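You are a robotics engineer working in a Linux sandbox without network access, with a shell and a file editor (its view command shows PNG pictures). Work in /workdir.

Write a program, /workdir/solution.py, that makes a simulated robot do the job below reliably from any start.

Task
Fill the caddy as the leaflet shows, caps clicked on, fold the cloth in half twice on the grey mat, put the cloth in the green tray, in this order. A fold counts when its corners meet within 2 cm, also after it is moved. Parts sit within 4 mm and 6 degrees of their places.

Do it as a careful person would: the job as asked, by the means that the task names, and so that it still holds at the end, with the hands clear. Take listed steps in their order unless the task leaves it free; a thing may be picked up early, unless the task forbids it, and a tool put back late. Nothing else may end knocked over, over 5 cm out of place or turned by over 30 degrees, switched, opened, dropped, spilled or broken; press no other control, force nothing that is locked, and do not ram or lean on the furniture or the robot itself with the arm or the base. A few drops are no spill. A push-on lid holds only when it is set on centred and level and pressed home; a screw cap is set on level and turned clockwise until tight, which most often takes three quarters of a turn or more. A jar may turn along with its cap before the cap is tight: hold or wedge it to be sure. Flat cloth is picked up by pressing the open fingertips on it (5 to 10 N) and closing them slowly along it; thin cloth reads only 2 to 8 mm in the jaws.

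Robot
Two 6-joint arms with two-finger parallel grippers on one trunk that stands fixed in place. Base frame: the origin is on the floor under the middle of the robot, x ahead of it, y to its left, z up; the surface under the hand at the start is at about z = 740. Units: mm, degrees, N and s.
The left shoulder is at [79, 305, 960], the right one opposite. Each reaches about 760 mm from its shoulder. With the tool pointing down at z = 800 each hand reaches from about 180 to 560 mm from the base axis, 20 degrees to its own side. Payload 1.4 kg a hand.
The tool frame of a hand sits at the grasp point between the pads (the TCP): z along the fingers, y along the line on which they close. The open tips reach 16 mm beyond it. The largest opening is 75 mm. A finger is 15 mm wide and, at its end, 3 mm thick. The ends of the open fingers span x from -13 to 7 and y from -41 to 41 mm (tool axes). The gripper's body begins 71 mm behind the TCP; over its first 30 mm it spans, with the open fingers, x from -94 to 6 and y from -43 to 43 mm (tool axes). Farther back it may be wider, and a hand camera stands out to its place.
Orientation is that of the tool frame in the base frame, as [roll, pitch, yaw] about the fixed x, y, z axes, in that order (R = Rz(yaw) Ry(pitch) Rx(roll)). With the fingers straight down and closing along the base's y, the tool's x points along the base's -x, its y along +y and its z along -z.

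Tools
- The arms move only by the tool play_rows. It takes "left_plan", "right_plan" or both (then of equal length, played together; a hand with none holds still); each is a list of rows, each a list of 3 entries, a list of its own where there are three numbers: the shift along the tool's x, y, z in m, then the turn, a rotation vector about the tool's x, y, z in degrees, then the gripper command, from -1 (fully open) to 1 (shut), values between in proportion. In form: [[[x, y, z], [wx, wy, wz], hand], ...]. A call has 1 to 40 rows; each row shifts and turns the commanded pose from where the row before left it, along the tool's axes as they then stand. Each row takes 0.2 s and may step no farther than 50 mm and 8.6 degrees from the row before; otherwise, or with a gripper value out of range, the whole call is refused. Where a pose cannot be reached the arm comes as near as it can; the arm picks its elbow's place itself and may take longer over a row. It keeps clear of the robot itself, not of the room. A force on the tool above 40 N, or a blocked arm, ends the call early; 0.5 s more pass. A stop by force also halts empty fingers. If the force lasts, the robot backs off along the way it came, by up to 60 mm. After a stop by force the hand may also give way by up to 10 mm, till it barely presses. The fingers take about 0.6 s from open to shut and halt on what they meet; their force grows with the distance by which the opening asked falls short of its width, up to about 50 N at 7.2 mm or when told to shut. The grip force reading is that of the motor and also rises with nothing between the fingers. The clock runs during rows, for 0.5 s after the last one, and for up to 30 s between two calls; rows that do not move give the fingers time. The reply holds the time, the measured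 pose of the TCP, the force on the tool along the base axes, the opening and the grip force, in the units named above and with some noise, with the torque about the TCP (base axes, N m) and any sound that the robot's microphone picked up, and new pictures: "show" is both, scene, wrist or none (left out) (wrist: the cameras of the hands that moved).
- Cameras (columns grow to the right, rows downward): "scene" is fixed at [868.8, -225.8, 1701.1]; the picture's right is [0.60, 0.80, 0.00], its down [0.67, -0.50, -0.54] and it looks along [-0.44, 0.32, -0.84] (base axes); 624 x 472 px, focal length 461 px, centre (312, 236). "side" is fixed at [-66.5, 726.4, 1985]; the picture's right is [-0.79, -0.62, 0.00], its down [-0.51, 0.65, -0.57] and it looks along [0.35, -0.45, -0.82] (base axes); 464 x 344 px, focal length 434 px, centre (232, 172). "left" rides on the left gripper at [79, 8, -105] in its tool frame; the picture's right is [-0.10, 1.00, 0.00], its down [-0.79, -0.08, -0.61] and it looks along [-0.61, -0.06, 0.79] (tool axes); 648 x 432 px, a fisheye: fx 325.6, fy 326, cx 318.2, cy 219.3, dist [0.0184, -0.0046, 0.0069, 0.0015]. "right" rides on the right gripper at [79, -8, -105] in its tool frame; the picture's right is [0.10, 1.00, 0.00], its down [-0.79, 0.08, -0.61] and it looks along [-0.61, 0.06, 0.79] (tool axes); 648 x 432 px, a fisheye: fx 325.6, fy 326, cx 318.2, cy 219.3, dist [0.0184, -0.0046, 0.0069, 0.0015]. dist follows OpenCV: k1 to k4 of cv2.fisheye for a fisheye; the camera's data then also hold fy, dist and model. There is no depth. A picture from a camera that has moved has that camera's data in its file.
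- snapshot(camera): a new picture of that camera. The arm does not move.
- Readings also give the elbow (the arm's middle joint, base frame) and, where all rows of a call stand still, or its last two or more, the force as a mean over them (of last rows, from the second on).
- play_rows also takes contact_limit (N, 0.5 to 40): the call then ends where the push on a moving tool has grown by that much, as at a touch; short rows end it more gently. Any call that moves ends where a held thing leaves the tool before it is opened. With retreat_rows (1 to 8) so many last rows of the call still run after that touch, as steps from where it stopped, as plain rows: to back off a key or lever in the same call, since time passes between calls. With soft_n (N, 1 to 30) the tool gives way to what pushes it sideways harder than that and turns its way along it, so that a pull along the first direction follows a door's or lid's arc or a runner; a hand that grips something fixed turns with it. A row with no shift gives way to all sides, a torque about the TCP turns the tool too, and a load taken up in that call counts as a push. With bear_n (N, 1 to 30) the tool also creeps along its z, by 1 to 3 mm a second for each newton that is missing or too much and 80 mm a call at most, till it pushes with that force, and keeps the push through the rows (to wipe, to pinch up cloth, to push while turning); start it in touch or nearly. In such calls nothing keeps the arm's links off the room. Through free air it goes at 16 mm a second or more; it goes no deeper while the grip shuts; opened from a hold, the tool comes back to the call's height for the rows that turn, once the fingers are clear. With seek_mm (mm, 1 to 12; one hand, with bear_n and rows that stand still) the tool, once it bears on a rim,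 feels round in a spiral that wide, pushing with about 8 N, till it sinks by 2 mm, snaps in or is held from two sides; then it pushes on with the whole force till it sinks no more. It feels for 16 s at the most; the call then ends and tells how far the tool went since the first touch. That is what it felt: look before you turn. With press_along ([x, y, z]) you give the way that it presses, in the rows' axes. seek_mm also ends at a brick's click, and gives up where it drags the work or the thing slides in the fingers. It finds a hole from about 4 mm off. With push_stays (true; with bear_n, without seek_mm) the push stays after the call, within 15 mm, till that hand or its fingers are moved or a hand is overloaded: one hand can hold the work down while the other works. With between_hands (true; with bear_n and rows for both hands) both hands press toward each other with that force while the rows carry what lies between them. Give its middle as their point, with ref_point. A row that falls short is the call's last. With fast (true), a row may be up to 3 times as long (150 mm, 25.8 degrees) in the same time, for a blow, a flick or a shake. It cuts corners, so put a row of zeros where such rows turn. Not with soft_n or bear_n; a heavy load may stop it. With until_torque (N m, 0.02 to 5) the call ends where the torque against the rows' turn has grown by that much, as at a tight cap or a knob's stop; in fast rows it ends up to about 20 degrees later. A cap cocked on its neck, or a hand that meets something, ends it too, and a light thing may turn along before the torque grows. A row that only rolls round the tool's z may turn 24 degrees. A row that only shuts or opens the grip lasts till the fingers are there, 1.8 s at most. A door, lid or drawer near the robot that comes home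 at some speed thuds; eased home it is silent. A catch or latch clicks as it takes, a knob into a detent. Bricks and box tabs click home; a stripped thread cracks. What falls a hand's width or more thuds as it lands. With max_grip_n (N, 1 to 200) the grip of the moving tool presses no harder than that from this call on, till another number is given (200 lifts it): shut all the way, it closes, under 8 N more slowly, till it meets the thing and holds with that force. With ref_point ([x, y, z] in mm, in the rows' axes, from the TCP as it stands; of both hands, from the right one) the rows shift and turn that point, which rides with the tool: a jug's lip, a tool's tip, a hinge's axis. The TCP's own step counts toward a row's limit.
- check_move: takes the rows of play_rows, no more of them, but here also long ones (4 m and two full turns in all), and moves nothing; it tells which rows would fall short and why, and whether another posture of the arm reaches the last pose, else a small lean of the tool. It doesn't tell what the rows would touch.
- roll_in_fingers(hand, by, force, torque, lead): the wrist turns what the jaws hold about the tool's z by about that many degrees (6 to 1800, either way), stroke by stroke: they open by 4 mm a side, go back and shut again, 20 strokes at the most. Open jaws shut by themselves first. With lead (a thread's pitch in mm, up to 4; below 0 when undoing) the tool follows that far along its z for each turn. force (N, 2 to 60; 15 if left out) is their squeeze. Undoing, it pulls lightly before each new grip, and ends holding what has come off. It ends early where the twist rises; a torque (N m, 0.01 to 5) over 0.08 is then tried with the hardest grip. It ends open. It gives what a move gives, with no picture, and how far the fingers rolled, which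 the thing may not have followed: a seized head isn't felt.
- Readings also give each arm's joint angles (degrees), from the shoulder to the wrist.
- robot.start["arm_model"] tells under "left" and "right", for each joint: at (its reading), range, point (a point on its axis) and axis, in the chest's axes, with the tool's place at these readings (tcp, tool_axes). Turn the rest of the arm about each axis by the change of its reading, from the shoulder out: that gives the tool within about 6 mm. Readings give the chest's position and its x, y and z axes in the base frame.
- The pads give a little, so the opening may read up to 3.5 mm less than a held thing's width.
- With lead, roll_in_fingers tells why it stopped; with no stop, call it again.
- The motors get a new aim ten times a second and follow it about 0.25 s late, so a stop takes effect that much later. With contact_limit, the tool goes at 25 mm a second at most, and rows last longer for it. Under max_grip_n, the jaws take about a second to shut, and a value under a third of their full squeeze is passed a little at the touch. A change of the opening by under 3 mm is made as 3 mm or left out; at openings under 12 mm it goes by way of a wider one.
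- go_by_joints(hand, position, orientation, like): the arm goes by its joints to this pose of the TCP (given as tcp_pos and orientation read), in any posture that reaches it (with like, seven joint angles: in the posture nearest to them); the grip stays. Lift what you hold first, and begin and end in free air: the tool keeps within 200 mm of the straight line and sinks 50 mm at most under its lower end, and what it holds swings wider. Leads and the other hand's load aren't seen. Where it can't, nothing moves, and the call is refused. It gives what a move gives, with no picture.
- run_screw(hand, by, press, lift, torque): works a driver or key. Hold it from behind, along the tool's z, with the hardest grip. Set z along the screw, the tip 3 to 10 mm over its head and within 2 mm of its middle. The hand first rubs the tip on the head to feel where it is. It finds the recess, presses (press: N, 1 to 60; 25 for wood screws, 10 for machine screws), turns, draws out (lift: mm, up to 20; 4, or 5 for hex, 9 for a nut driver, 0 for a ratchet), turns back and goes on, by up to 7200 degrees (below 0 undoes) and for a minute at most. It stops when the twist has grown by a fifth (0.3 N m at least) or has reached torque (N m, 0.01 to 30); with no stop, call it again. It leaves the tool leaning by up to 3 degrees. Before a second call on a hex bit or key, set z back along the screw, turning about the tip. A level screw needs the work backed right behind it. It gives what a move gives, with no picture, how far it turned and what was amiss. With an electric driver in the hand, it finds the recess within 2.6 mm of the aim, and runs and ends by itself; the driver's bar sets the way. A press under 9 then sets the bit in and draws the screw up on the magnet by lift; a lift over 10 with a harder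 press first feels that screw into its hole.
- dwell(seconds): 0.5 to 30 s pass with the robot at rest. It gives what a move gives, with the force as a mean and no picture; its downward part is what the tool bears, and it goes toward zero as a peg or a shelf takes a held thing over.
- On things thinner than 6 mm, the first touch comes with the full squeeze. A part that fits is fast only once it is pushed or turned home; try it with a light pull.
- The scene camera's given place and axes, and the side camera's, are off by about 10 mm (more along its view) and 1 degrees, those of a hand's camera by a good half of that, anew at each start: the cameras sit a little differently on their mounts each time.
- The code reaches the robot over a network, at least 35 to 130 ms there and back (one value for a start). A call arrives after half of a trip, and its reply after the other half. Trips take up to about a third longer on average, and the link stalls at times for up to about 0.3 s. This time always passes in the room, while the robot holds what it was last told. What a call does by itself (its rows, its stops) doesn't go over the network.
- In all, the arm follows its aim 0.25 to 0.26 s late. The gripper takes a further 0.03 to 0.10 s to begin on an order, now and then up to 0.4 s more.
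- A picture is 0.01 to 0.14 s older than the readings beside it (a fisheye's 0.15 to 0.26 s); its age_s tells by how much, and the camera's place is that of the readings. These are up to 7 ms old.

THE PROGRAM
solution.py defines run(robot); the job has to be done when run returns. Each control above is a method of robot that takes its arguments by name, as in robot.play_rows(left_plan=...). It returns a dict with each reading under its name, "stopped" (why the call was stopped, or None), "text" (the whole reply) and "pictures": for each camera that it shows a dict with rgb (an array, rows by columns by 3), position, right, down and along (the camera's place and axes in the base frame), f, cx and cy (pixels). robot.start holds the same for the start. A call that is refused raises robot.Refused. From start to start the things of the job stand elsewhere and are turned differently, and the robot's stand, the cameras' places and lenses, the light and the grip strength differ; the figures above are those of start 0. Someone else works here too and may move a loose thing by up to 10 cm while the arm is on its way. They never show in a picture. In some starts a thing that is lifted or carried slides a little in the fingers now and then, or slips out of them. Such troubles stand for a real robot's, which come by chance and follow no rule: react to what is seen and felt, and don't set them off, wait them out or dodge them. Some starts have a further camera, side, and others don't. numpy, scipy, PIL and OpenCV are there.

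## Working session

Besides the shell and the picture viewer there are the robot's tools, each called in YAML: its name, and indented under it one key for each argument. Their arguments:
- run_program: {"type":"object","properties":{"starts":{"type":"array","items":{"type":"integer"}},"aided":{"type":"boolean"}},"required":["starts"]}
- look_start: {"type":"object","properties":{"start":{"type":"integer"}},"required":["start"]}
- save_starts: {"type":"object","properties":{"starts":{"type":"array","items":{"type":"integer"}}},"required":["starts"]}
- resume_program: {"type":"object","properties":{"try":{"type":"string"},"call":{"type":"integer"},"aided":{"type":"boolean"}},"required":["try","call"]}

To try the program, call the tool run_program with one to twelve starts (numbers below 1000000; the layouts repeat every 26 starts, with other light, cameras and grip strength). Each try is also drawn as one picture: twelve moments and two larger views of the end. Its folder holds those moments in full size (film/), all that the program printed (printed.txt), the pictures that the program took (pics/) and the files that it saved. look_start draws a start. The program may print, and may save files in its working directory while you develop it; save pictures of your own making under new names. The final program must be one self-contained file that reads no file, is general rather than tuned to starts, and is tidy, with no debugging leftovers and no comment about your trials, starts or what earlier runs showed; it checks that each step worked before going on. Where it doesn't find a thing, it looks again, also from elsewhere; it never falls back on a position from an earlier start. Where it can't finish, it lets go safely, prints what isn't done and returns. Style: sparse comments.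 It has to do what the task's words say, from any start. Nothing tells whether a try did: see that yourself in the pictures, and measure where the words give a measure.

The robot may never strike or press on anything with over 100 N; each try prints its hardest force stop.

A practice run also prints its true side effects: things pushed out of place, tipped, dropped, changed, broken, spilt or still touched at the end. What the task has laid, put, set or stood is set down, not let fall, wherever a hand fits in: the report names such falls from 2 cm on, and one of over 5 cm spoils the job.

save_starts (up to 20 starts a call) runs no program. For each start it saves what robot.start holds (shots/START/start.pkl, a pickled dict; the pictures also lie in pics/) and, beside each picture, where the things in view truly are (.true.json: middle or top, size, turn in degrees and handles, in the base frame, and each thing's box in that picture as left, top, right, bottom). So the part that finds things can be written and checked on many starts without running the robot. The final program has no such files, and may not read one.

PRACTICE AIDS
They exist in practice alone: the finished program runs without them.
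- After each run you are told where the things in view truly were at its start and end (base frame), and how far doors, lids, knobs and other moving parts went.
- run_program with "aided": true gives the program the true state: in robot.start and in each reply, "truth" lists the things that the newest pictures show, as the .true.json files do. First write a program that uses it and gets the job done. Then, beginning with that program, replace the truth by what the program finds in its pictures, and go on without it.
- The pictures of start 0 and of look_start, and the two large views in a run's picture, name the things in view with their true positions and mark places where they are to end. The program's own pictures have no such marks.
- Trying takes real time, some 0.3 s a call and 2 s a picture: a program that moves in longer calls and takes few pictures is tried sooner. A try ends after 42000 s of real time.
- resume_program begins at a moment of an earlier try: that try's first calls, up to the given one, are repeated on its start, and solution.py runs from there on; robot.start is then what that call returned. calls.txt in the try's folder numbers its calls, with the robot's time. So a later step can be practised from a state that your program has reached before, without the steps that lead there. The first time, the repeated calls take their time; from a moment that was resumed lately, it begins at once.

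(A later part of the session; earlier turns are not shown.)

```bash
cd /workdir && cat src/j_hands.py
```

```text
SIGHT = unit([-.3, 0, .95])
SQUEEZE = {MARKER: 30, CAP: 30, BOTTLE: 20, ERASER: 25, CADDY: 40}
TIPPED, SHY = 12., 3.3
END_FOR_END = Pose(CAP_LENGTH * UP, rot(1, 180))
ON_TABLE, IN_CADDY, UNMOVED = [6, 6, 1, .4, .4, 6], [1.5, 1.5, 1.5, 1.5, 1.5, 1], [.4, .4, .3, .2, .2, .3]
GRIPPED, SLID, TURNED, ASKEW = [1.5, .7, .6, .5, .8, .5], [3, .7, 3, 1, .5, 1], [4, .7, 2, 1, 5, 1], [5, 1, 5, 5, 5, 3]


class Hands(Planner):
    """Finds, takes and puts down rigid things."""

    def gaze(self, spot, distance=220., skip=(), along_=None, arms=None, near=None, unlike=()):
        """A picture of a spot: from above, or at a slant along a given direction; and not like earlier views."""
        draw = lambda low, high: self.chance.uniform(low, high, 4000)
        for farthest, arm in product((1.7, 2.4), arms or self.arms):
            R = aim(draw(-130, 130), draw(-40, 65), draw(-40, 40))
            past_load = .55 * np.sign(draw(-1, 1))[:, None] if arm.held and near is None else 0
            rays, far = unit(R @ SIGHT + past_load * R[:, :, 1]), draw(farthest / 2, farthest)
            eyes = spot - (distance * far)[:, None] * rays
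            q = arm.joints(Pose(eyes - R @ arm.mount.p, R))
            angle = 5 * (1 + rays[:, 2]) if along_ is None else 8 * np.abs(np.abs(rays @ along_) - .75)
            cost = (norm((q - arm.q) * EFFORT) / 70 if near is None else norm((q - near) * EFFORT) / 15) + 2 * far + angle
            cost += sum(8 * np.maximum(1 - norm(rays - unit(spot - view.pose.p)) / .7, 0) for view in unlike)
            good = np.nonzero((arm.slack(q) > 5) & (rays[:, 2] < -.45) & (q[:, 1] > -30))[0]
            good = good[np.argsort(cost[good])][:250]
            if len(good):
                if not self.other(arm).held:
                    self.park(self.other(arm))
                balls = arm.balls(q[good], ANY_OPENING, arm.load())
                good = good[(gap(self.obstacles(arm), balls) > 22) & (gap(self.other(arm).solids(), balls, 50) > 40)]
                sights = spot - rays[good, None] * np.arange(25., 300, 5)[:, None]
                cost[good] += np.interp(gap(self.scenery(skip), np.dstack([sights, np.zeros(sights.shape[:2])])), [2, 8, 14, 16], [16, 4, 4, 0])
            if len(good):
                self.travel(arm, q[good[cost[good].argmin()]])
                if not arm.held:
                    arm.grip = -1.
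                return self.look(arm)
        raise Stuck('no camera can be brought to look there')

    def blockers(self, thing, view):
        held = view.arm.held
        return self.scenery([thing]) + ([solid.at(view.tool * view.arm.hold) for solid in held.shape.solids] if held else [])

    def alike(self, thing):
        return [solid for other in self.markers + self.caps if other is not thing and other.colour == thing.colour for solid in other.solids()]

    def refit(self, thing, view, reaches=(14, 8, 4, 2), least=.5, hidden_counts=False):
        """Corrects the pose of a thing from a picture; tells whether it was seen there."""
        measure = lambda spread, reaches: fit(thing.shape, thing.pose, [view], spread, reaches, self.blockers(thing, view), about=thing.middle())
        pose, score = measure(IN_CADDY if thing.base else ON_TABLE, reaches)
        if thing is self.caddy and 0 <= score < .7:
            unmoved, doubt = measure(UNMOVED, (3, 2))
            log('   unmoved? %.2f / %.2f' % (doubt, score), pose.p - thing.pose.p)  # dev
            if doubt > score - .15:
                pose, score = unmoved, max(score, doubt)
        self.note('refit', thing, pose, score)  # dev
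        if thing.base and thing.shape is MARKER and norm((pose * Pose(MARKER.middle)).p[:2] - thing.middle()[:2]) > 4.3:
            return False
        if score > least:
            self.shift(thing, pose)
        return score > least or hidden_counts and score < 0

    def inspect(self, thing, unlike=()):
        return self.gaze(thing.middle(), 200., [thing], thing.pose.R[:, 2] if thing.shape is CAP else None, unlike=unlike)

    def find(self, thing):
        """Looks at a thing where it was last seen; failing that, ever wider around."""
        views, last = [], thing.pose and thing.middle()
        for _ in range(3 * bool(thing.pose)):
            views.append(self.inspect(thing, views))
            if self.refit(thing, views[-1], least=.6):
                return views[-1]
            self.locate(thing, views)
        sweeps = [(self.left, self.on_mat(0, 330), 8, 200), (self.left, self.on_mat(0, 100), 8, 200), (self.right, self.on_mat(0, -250), 8, 200)]
        for sweep in [(view.arm, last, 5, 90) for view in views[:1]] + sweeps[::-1 if thing is self.tray else 1]:
            if self.locate(thing, self.tour(*sweep)) and self.refit(thing, view := self.inspect(thing)):
                return view
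        raise Lost(f'the {thing.name} was not found')

    def facing(self, cap, view):
        """Above zero where the cap's pose starts at its open end, which looks dark."""
        eye = cap.pose.inv().carry(view.pose.p[None])[0]
        end = CAP_LENGTH * (eye[2] > CAP_LENGTH / 2)
        level = lambda points: sample(view.colour, view.pixels(cap.pose.carry(np.array(points, float)))).max(1) + .005
        centre = np.percentile(level(np.concatenate([circle(0, 0, end, radius, 8) for radius in (1.5, 3.5, 5.5)])), 15)
        ring, side = np.median(level(circle(0, 0, end, 8.8))), np.median(level([[*(10 * unit(eye[:2])), z] for z in range(8, 33, 6)]))
        log('   cap end %.2f ring %.2f side %.2f' % (centre, ring, side)); self.crop(view, cap.middle(), 'end')  # dev
        plain = np.clip(abs(unit(eye - end * UP)[2]) * 4 - 1, 0, 1)
        return plain * np.clip(np.log(centre / np.sqrt(ring * side) / .53), -.7, .7) * (1 if end else -1)

    def face_cap(self, cap, view):
        views, vote = [view], self.facing(cap, view)
        while abs(vote) < .3 and len(views) < 3:
            views.append(self.inspect(cap, views))
            vote += self.facing(cap, views[-1]) if self.refit(cap, views[-1]) else 0
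        if vote < 0:
            cap.pose = cap.pose * END_FOR_END

    def relax(self, arm):
        self.play({arm: np.linspace(arm.order, arm.q, 4)[1:]})
        arm.lead[:] = 0

    def take(self, thing, stance):
        arm, planned = stance.arm, thing.pose
        self.park(self.other(arm))
        self.grip(arm, stance.opening, 1)
        self.travel(arm, arm.joints(stance.tool.shifted(stance.way)))
        view = self.look(arm)
        self.crop(view, thing.middle(), 'pre')  # dev
        if not self.refit(thing, view, hidden_counts=True) or norm((thing.pose * planned.inv() * stance.tool).p - stance.tool.p) > 8:
            raise Stuck(f'the {thing.name} has moved')
        tool, way = thing.pose * planned.inv() * stance.tool, unit(stance.way)
        tool = Pose(tool.p, rot(2, bearing((tool.R @ stance.tool.R.T)[:, 0])) @ stance.tool.R)
        self.glide(arm, tool.shifted(22 * way))
        self.settle(arm, (tool * Pose(PAD)).p + 22 * way, PAD, 1.5)
        self.glide(arm, tool, 8)
        self.settle(arm, (tool * Pose(PAD)).p, PAD, 1., 2)
        if norm((arm.tool() * Pose(PAD)).p - (tool * Pose(PAD)).p) > 6:
            self.relax(arm)
            self.withdraw(arm, stance.way)
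            raise Stuck(f'the fingers met something beside the {thing.name}')
        self.grip(arm, 0, 1, max_grip_n=SQUEEZE[thing.shape])
        arm.held, arm.hold, arm.grasp, thing.base = thing, stance.hold, stance.hold, None
        log('   gripped', arm.opening, 'of', stance.width, 'miss', (tool.inv() * arm.tool()).p)  # dev
        if not -5 < arm.opening - stance.width < .4 * (stance.opening - stance.width):
            self.let_go(arm, stance.opening)
            self.withdraw(arm, stance.way)
            raise Stuck(f'the {thing.name} was missed')
        self.glide(arm, arm.tool().shifted(35 * UP), 10)

    def slides(self, arm):
        """Poses into which the held thing may have turned and slid, each with the spread for its fit."""
        axis, heavy = arm.grasp.R[:, 0 if arm.held.shape is ERASER else 2], arm.held.shape is BOTTLE
        return [(Pose(PAD, rot(1, swing)) * arm.grasp.shifted(length * axis - PAD), SLID if heavy and not swing else TURNED)
                for swing in (0, -12, 12, -25, 25) for length in (range(-35, 36, 7) if heavy else range(-14, 15, 7))]

    def check_hold(self, arm, view):
        """Measures how the thing lies in the fingers, where it may have slid or turned."""
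        thing = arm.held
        if arm.opening < 9:
            raise Slipped(thing.name)
        faith = .4 if thing.shape is BOTTLE else 1.

        def measure(start, spread):
            spread, reaches = (ASKEW, (20, 12, 8, 5, 3, 2)) if thing.shape is ERASER else (spread, (8, 5, 3, 2))
            hold, score = fit(thing.shape, start, [view], spread, reaches, frame=view.tool, about=PAD, alike=self.alike(thing))
            change = norm((hold * arm.grasp.inv() * Pose(PAD)).p - PAD) / 80 + norm(turn_of(hold.R @ arm.grasp.R.T)) / 100
            return hold, score, score - faith * change - .03 * (spread is TURNED)

        hold, score, _ = measure(arm.grasp, GRIPPED)
        if thing.shape is ERASER and score < .9:
            hold, score = max((hold, score), measure(arm.hold, GRIPPED)[:2], key=lambda found: found[1])
        if 0 <= score < 1 - .35 * faith:
            slid, better, _ = max((measure(*slide) for slide in self.slides(arm)), key=lambda found: found[2])
            if better > max(score + .15 * faith, .6):
                log('   slid %.2f -> %.2f' % (score, better), (slid * arm.grasp.inv() * Pose(PAD)).p - PAD, turn_of(slid.R @ arm.grasp.R.T))  # dev
                arm.grasp, hold, score = slid, slid, better
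        log('   hold %.2f' % score, (hold * arm.grasp.inv() * Pose(PAD)).p - PAD, turn_of(hold.R @ arm.grasp.R.T), arm.opening)  # dev
        if score > .4:
            arm.hold = hold

    def let_go(self, arm, opening):
        self.grip(arm, opening, 3)
        arm.held.pose, arm.held = arm.tool() * arm.hold, None

    def roomy(self, arm, stance, base):
        """A generous opening for leaving a thing, as far as its neighbours allow."""
        q, solids = arm.joints(arm.tool().shifted(np.outer([0, .25, .5, .75, 1], stance.way))), self.surroundings(arm, [base])
        openings = stance.opening + np.arange(1, 14, 3)
        room = np.array([gap(solids, arm.balls(np.nan_to_num(q), opening), 5.).min() for opening in openings])
        return openings[room >= room[0]].max()

    def withdraw(self, arm, way):
        """Takes the empty hand away; near the limits of its joints it may turn a little."""
        goal = arm.tool().shifted(way)
        if arm.slack(arm.line(goal, 12)).min() >= -1:
            return self.glide(arm, goal, 12)
        for _ in range(5):
            self.nudge(arm, way / 5, PAD)

    def align(self, arm, base, target, within):
        """Brings the held thing to a pose that is given relative to a base, watching both; fails if the base has gone."""
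        for _ in range(5):
            view = self.look(arm)
            self.crop(view, (base.pose * target).p, 'put')  # dev
            self.check_hold(arm, view)
            if view.sees((base.pose * target).carry(np.array([[0, 0, -12.]])))[0] and not self.refit(base, view, (8, 4, 2), .35, True):
                return False
            now, goal = arm.tool() * arm.hold, base.pose * target
            miss, skew = goal.p - now.p, norm(turn_of(now.R.T @ goal.R))
            log('   miss', miss, 'skew %.1f' % skew)  # dev
            if skew > 7:
                return False
            if norm(miss[:2]) < 2 * within and abs(miss[2]) < 4 and skew < 2:
                self.settle(arm, goal.p, arm.hold.p, within)
                break
            if skew > 1.5 or norm(miss) > 15:
                self.glide(arm, goal.shifted(2 * UP) * arm.hold.inv(), 10)
            self.settle(arm, goal.p, arm.hold.p, within)
        return True

    def slant(self, arm, entry):
        """The side to which a round thing can best be tipped over its hole, so that one edge of it dips in."""
        sides = rot(2, np.arange(0, 360, 30))[..., 0]
        tools = Pose(entry.p, turn(TIPPED * np.cross(UP, sides)) @ entry.R) * arm.hold.inv()
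        q = np.array([arm.joints(tools.shifted(shift)) for shift in (14 * UP - 4 * sides, 3 * sides - 10 * UP)])
        room = gap(self.surroundings(arm, []), arm.balls(np.nan_to_num(q), arm.opening), 12.).min(0)
        return sides[np.argmax(np.minimum(room, 2 * arm.slack(q).min(0)) - 12 * tools.R[:, 2, 2] + self.chance.uniform(0, 1, len(sides)))]

    def entry(self, arm, seat, goal):
        """The pose from which the held thing is felt into its seat, and the side on which it then touches the wall."""
        shape, side, R = arm.held.shape, 0 * UP, goal.R
        if shape in (MARKER, BOTTLE):
            side = self.slant(arm, goal.shifted(seat.depth * UP))
            R = turn(TIPPED * np.cross(UP, side)) @ R
        if shape is ERASER:
            side = -seat.frame().R[:, 1]
        pose = Pose(goal.p - SHY * side, R)
        return pose.shifted((seat.mouth() + 4.5 - shape.bottom(pose)) * UP), side

    def leaving(self, arm, seat):
        options = self.leaves(arm, arm.held, seat, Holds(stack([arm.hold]), [arm.opening + 1], [0]))
        log('   put cost %.0f' % options.cost.min(), self.desc(options.stance(0, options.cost.argmin())))  # dev
        return options.stance(0, options.cost.argmin()) if np.isfinite(options.cost.min()) else None

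    def lower(self, arm, goal, height, leeway=10., shift=0.):
        """Brings the held thing upright to a height over its goal; sideways it stays where it is, within a leeway."""
        off = ((arm.tool() * arm.hold).p + shift - goal.p) * [1, 1, 0]
        self.glide(arm, goal.shifted(off * leeway / max(norm(off), leeway, .01) + height * UP) * arm.hold.inv(), 5, False)
        log('   lowered', (arm.tool() * arm.hold).p - goal.p)  # dev

    def set_down(self, arm, seat):
        """Puts the held thing on the table."""
        thing = arm.held
        self.check_hold(arm, self.look(arm))
        raised = (Seat(None, list(seat.poses().shifted(height * UP)), 0, seat.costs) for height in (0, 4, 9, 15))
        stance = next(filter(None, (self.leaving(arm, seat) for seat in raised)), None)
        if not stance:
            raise Stuck(f'the {thing.name} cannot be put down as it is held')
        goal = stance.tool * arm.hold
        self.travel(arm, arm.joints(stance.tool.shifted(28 * UP)))
        self.settle(arm, goal.p + 24 * UP, arm.hold.p, 2, 2)
        self.lower(arm, goal, -2)
        self.relax(arm)
        self.let_go(arm, stance.opening + 1)
        thing.pose = goal.shifted((TABLE - thing.shape.bottom(goal)) * UP)
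        self.withdraw(arm, stance.way)

    def enter(self, arm, seat, side, goal):
        """Feels the held thing into its seat; tells whether it went in."""
        shifts = [-8 * UP, 7 * side - 3 * UP, -5 * UP] if side.any() else [-14 * UP]
        across = np.cross(UP, side) if side.any() else arm.tool().R[:, 1]
        for k, shift in enumerate(shifts + [6 * across - UP, -12 * across - UP, 6 * across - 2 * UP]):
            self.push(arm, shift, arm.hold.p)
            stray = ((arm.tool() * arm.hold).p - goal.p + SHY * side) * [1, 1, 0]
            if k == 0 and side.any() and norm(stray) > 1.8:
                log('   stray', stray)  # dev
                self.push(arm, -stray - UP, arm.hold.p)
            now = arm.tool() * arm.hold
            log('   dip', now.p - goal.p, '%.1f' % (seat.mouth() - arm.held.shape.bottom(now)))  # dev
            if k >= len(shifts) - 1 and arm.held.shape.bottom(now) < seat.mouth() - 5.5:
                break
        else:
            return False
        tipped = arm.held.shape in (MARKER, BOTTLE)
        if tipped:
            self.lower(arm, goal, max(now.p[2] - 4 - goal.p[2], 0), 2.5, -1.5 * side)
        if arm.held.shape is ERASER and k >= len(shifts):
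            self.lower(arm, goal, now.p[2] + 1 - goal.p[2], 10, 6 * side)
        for leeway in (2.5 if tipped else 10, 0):
            self.lower(arm, goal, -1, leeway)
            if arm.held.shape is ERASER:
                self.push(arm, 3 * side, arm.hold.p)
                log('   wall', (arm.tool() * arm.hold).p - goal.p)  # dev
            if (arm.tool() * arm.hold).p[2] < goal.p[2] + 8:
                return True
        return False

    def insert(self, arm, seat):
        """Brings the held thing into a seat in the caddy and lets go of it there."""
        thing, base, sure, stance, misses = arm.held, seat.base, False, None, 0
        for _ in range(6):
            stance = self.leaving(arm, seat) or sure and stance
            if not stance or misses > 1 + (thing.shape is not CAP):
                break
            goal = stance.tool * stance.hold
            entry, side = self.entry(arm, seat, goal)
            place, entry = base.pose.inv() * goal, base.pose.inv() * entry
            hover = lambda: arm.joints((base.pose * entry).shifted(5 * UP) * arm.hold.inv())
            if not sure:
                view = self.gaze([*goal.p[:2], seat.mouth()], 170., [base], arms=[arm], near=hover())
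                self.crop(view, base.middle(), 'base')  # dev
                self.check_hold(arm, view)
                if not self.refit(base, view, least=.35 if thing.shape is ERASER else .5):
                    self.find(self.caddy)
                    continue
            if arm.slack(hover()) < 0:
                continue
            self.travel(arm, hover())
            sure, snaps = self.align(arm, base, entry, .8), self.snaps
            if sure and self.enter(arm, seat, side, base.pose * place):
                self.crop(self.look(arm), goal.p, 'seated')  # dev
                thing.clicked = thing.shape is CAP and self.press(arm, snaps)
                self.relax(arm)
                self.let_go(arm, self.roomy(arm, stance, base) if thing.clicked else stance.opening + 1)
                log('   opened to', arm.opening)  # dev
                if base.base:
                    base.pose = self.seat(base).poses()[0]
                thing.pose, thing.base = base.pose * seat.places[0], base
                return self.withdraw(arm, stance.way)
            misses += sure
            self.relax(arm)
            self.lift(arm, seat.mouth() + 10)
        raise Stuck(f'the {thing.name} does not go in')

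    def lift(self, arm, level):
        """Lifts the held thing straight up till it clears a level."""
        height = level - arm.held.shape.bottom(arm.tool() * arm.hold)
        if height > 1:
            self.nudge(arm, height * UP, arm.hold.p, int(height / 7) + 1)

    def put(self, arm, seat):
        (self.insert if seat.base else self.set_down)(arm, seat)

    def press(self, arm, snaps):
        """Presses the held cap home, ever harder; tells whether more than so many snaps have been heard."""
        with suppress(Halted):
            self.grip(arm, 0, 1, max_grip_n=200)
            for force in range(6, 34, 3):
                self.play({arm: np.linspace(arm.order, self.bearing_on(arm, -force * UP, arm.hold.p), 4)[1:]})
                log('   press', force, (arm.tool() * arm.hold).p, arm.force, self.snaps - snaps)  # dev
                if self.snaps > snaps:
                    break
        return self.snaps > snaps

    def push(self, arm, shift, point, rows=3):
        """Adds a shift to what the strong joints are told, whatever holds the tool back."""
        change = np.r_[np.linalg.solve(arm.levers(point)[:, :3], shift), 0, 0, 0]
        lead = np.where(np.abs(change) > .025, np.sign(change), arm.lead)
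        start, arm.lead = arm.order + STICTION * (lead - arm.lead), lead
        self.play({arm: start + np.outer(np.arange(1, rows + 1) / rows, change)})
```

```bash
cd /workdir; ls dev; cut -c1-240 dev/full.py; cut -c1-200 dev/dbg.py; sed -n 40,70p dev/rec.py | cut -c1-200
```

```text
ax.py
bo.py
cd1.py
cd2.py
cdbg.py
cgo.py
cl.py
cl1.py
cl10.py
cl11.py
cl12.py
cl13.py
cl14.py
cl2.py
cl3.py
cl4.py
cl5.py
cl6.py
cl7.py
cl8.py
cl9.py
cm.py
ctl1.py
dbg.py
f2.py
fallback134.txt
fallback179.txt
fallback188.txt
final188.txt
final217.txt
fl.py
full.py
go.py
le.py
ls.py
np.py
old10_cloth.txt
old11_cloth.txt
old12_cloth.txt
old12_pinch.txt
old13_c_arm.txt
old13_f_things.txt
old13_i_plan.txt
old13_j_hands.txt
old13_k_caddy.txt
old13_l_pinch.txt
old13_m_cloth.txt
old14_f_things.txt
old14_g_motion.txt
old14_i_plan.txt
old14_j_hands.txt
old14_l_pinch.txt
old14_m_cloth.txt
old15_g_motion.txt
old15_l_pinch.txt
old15_m_cloth.txt
old16_l_pinch.txt
old16_m_cloth.txt
old17_l_pinch.txt
old17_m_cloth.txt
old18_l_pinch.txt
old18_m_cloth.txt
old19_l_pinch.txt
old19_m_cloth.txt
old20_a_kin.txt
old20_b_shapes.txt
old20_c_arm.txt
old20_d_view.txt
old20_e_calib.txt
old20_f_things.txt
old20_g_motion.txt
old20_h_survey.txt
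old20_i_plan.txt
old20_j_hands.txt
old20_k_caddy.txt
old20_l_pinch.txt
old20_m_cloth.txt
old20_n_run.txt
old21_d_view.txt
old21_f_things.txt
old21_i_plan.txt
old21_j_hands.txt
old21_k_caddy.txt
old21_l_pinch.txt
old21_m_cloth.txt
old22_h_survey.txt
old22_j_hands.txt
old22_k_caddy.txt
old22_l_pinch.txt
old22_m_cloth.txt
old23_a_kin.txt
old23_b_shapes.txt
old23_c_arm.txt
old23_d_view.txt
old23_e_calib.txt
old23_f_things.txt
old23_g_motion.txt
old23_h_survey.txt
old23_i_plan.txt
old23_j_hands.txt
old23_k_caddy.txt
old23_l_pinch.txt
old23_m_cloth.txt
old23_n_run.txt
old2_l_pinch.txt
old2_m_cloth.txt
old3_l_pinch.txt
old3_m_cloth.txt
old4_l_pinch.txt
old4_m_cloth.txt
old5_l.txt
old5_m.txt
old6_cloth.txt
old6_pinch.txt
old7_cloth.txt
old7_pinch.txt
old8_cloth.txt
old8_pinch.txt
old9_cloth.txt
old_m_cloth.txt
ph.py
probe.py
pw.py
rec.py
replay.py
sc.py
sl.py
sl2.py
sm.py
sp.py
st1.py
st2.py
st3.py
st4.py
surv.py
survey1.py
tw.py
wk.py
def run(robot):
    robot = Rec(robot); t0 = time.time()
    try:
        pick_variant()
        b = restore(Job, robot) if robot.start['clock'] > 1 else Job(robot); stage = getattr(b, 'step', 0)
        for k, name in enumerate(K('steps', ['survey', 'fill', 'fold_once', 'fold_again', 'stow'])):
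            if k < stage: continue
            getattr(b, name)(); b.clear_off(); b.shot(name); b.step = k + 1
            if k > 1: b.tell(name.upper())
            checkpoint(b, name.replace('_', '-'))
    except Stuck as e: log('STUCK', e, *[f.name for f in traceback.extract_tb(e.__traceback__)][1:]); print('STUCK', e); b.give_up()
    except Exception: print(traceback.format_exc()[-300:]); log(traceback.format_exc())
    print('calls', robot.n, 'real %.0f' % (time.time() - t0))
TRUE_NAME = {'caddy': 'marker caddy', 'eraser': 'board eraser', 'bottle': 'board spray bottle'}
TRUE_MID = {id(CADDY): 23, id(ERASER): 15.5, id(BOTTLE): 58, id(MARKER): 64, id(CAP): 20, id(TRAY): 4}
def _true(self, thing):
    T = self.robot.truth; t = T.get(TRUE_NAME.get(thing.name, thing.name.replace(' cap', ' marker cap'))); m = T.get('grey mat')
    if t is None or m is None: return None
    return (self.mat * flat(m['top'][0], m['top'][1], MAT).inv()).carry(np.array([t.get('centre') or t['top']], float))[0], t
def _note(self, tag, thing, pose, score=0):
    t = _true(self, thing); c = (pose * Pose(TRUE_MID[id(thing.shape)] * UP)).p
    log('   ', tag, thing.name, '%.2f' % score, 'moved', c - (thing.pose * Pose(TRUE_MID[id(thing.shape)] * UP)).p, *(('err', c - t[0], 'tilt', t[1].get('tilt')) if t else ()))
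def _crop(self, view, spot, tag):
    cv2.imwrite('c_%03d_%s.jpg' % (self.robot.n, tag), view.rgb[..., ::-1])
def _desc(self, st):
    q = st.arm.joints(st.tool); return '%s tilt %.0f q5 %.0f q6 %.0f' % (st.arm.side, np.degrees(np.arccos(-st.tool.R[2, 2])), q[4], q[5])
def _shot(self, tag, cam='scene'):
    r = self.robot.snapshot(camera=cam); cv2.imwrite('s_%03d_%s.png' % (self.robot.n, tag), r['pictures'][cam]['rgb'][..., ::-1])
Motion.note, Motion.crop, Motion.desc, Motion.shot, Motion.true = _note, _crop, _desc, _shot, _true
Motion.mark = lambda self, tag: checkpoint(self, tag.replace(' ', '-'))
_look, _states = Motion.look, []
def _logged_look(self, arm):
    v = _look(self, arm)
    if not _states: _states.append(open('states.pkl', 'wb'))
    pickle.dump((self.robot.n, arm.side, [(a.q, a.opening, a.held and a.held.name, a.hold and (a.hold.p, a.hold.R)) for a in self.arms],
                 {t.name: (t.pose.p, t.pose.R, t.base and t.base.name) for t in self.things if t.pose}, self.robot.truth.get('cloth')), _states[0]); _states[0].flush()
    return v
Motion.look = _logged_look
Lens.level = 170.
    with open(path, 'wb') as f: _P(f).dump(o)
def undump(path, robot=None):
    class U(pickle.Unpickler):
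        def persistent_load(s, k): return robot if k == 'robot' else globals()[k]
    return U(open(path, 'rb')).load()
def checkpoint(bench, tag=''):
    r = bench.robot
    dump(bench.__dict__, 'ck_%d_%s_%s.pkl' % (r.n, tag, r.last.get('clock'))); log('checkpoint', r.n, tag)
def restore(cls, robot):
    st = robot.start; best = None
    for f in sorted(glob.glob('/workdir/runs/' + open('/workdir/tmp/from').read().strip() + '*/ck_*.pkl')):
        if abs(float(f[:-4].split('_')[-1]) - st['clock']) > 15: continue
        d = undump(f, robot)
        miss = sum(np.abs(a.q - joints_of(st, a.side)).max() for a in d['arms']) + abs(float(f[:-4].split('_')[-1]) - st['clock']) - 9 * (os.path.exists('/workdir/tmp/from') and '/' + open('/workdir/t
        if best is None or miss <= best[0]: best = miss, f, d
    b = cls.__new__(cls); b.__dict__.update(best[2]); robot.n = int(os.path.basename(best[1]).split('_')[1]); log('restored', best[1], best[0])
    return b
```

```bash
cd /workdir && ./var.sh none "[dict(n='c',steps=['survey','fill'])]" dbg cdbg full && grep -h JUMP runs/{14,15,16,17,18,19,20,21}*/out.txt | grep -v tray | awk '{$1="";print}' | cut -c1-80 | sed 's/  */ /g' | head -60
```

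```text
 3 marker caddy [571. 362. 763.] [625. 356. 763.]
 4 marker caddy [625. 356. 763.] [645. 355. 763.]
 33 board spray bottle [651. 351. 812.] [644. 361. 811.]
 47 board spray bottle [642. 335. 807.] [629. 335. 806.]
 3 marker caddy [478. 255. 763.] [459. 279. 763.]
 55 marker caddy [557. 248. 763.] [622. 269. 763.]
 81 board eraser [657. 225. 755.] [604. 214. 755.]
 343 blue marker [569. 173. 780.] [576. 167. 779.]
 343 board eraser [606. 212. 755.] [613. 206. 755.]
 348 board eraser [614. 204. 755.] [625. 203. 755.]
 91 marker caddy [534. 302. 780.] [502. 302. 779.]
 324 red marker cap [321. 265. 750.] [404. 306. 750.]
 90 marker caddy [548. 359. 769.] [540. 343. 770.]
 90 blue marker cap [429. 307. 750.] [424. 302. 750.]
 275 blue marker cap [239. 141. 750.] [290. 156. 750.]
 276 blue marker cap [290. 156. 750.] [300. 158. 750.]
 112 red marker cap [431. 579. 750.] [474. 542. 750.]
 461 board eraser [593. 274. 779.] [589. 267. 779.]
 484 board eraser [597. 266. 778.] [592. 260. 779.]
 506 board eraser [595. 265. 777.] [591. 258. 778.]
 827 green marker [356. 214. 751.] [353. 223. 751.]
 827 green marker cap [337. 265. 750.] [335. 274. 750.]
 78 marker caddy [689. 77. 763.] [643. 39. 763.]
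 162 red marker cap [631. -65. 752.] [533. -81. 752.]
 125 green marker cap [286. 61. 751.] [256. -7. 750.]
 92 red marker cap [536. 29. 750.] [506. 77. 750.]
 75 marker caddy [584. 212. 764.] [613. 122. 765.]
 160 green marker cap [286. 60. 751.] [286. 15. 751.]
 139 green marker cap [281. 59. 751.] [286. 11. 751.]
 96 red marker cap [476. 251. 751.] [533. 258. 750.]
 127 red marker cap [631. -65. 752.] [544. -71. 752.]
 162 red marker cap [544. -71. 752.] [530. -72. 752.]
 169 red marker cap [532. -71. 752.] [542. -69. 752.]
 175 red marker cap [541. -69. 752.] [560. -65. 752.]
 176 red marker cap [560. -65. 752.] [553. -67. 752.]
 281 black marker cap [276. 460. 750.] [285. 497. 750.]
 282 black marker cap [285. 497. 750.] [261. 500. 750.]
 284 black marker cap [263. 500. 750.] [275. 530. 750.]
 357 board eraser [589. 283. 778.] [598. 287. 778.]
 358 board eraser [598. 287. 778.] [595. 280. 778.]
 377 board eraser [599. 286. 778.] [596. 278. 779.]
 510 board spray bottle [633. 356. 806.] [630. 368. 806.]
 247 blue marker cap [390. 174. 750.] [405. 148. 750.]
 247 red marker cap [291. 245. 750.] [353. 184. 750.]
 79 marker caddy [545. 237. 763.] [529. 297. 763.]
 81 red marker cap [688. 108. 750.] [693. 140. 750.]
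 82 red marker cap [693. 140. 750.] [690. 194. 750.]
 213 red marker cap [294. 151. 750.] [298. 162. 750.]
 104 board spray bottle [749. 250. 810.] [749. 236. 810.]
 188 green marker cap [286. 60. 751.] [292. 5. 752.]
 113 board spray bottle [580. 376. 810.] [566. 375. 809.]
 171 green marker cap [286. 61. 751.] [282. 15. 751.]
 169 board spray bottle [473. 187. 806.] [481. 187. 806.]
 178 board spray bottle [481. 187. 806.] [467. 190. 806.]
 185 marker caddy [475. 260. 763.] [470. 274. 763.]
 93 marker caddy [532. 301. 778.] [504. 304. 779.]
 92 red marker cap [688. 108. 750.] [695. 119. 750.]
 93 blue marker cap [429. 307. 750.] [425. 301. 750.]
 415 board spray bottle [449. 160. 806.] [443. 150. 806.]
 445 board spray bottle [448. 160. 806.] [443. 150. 806.]
```

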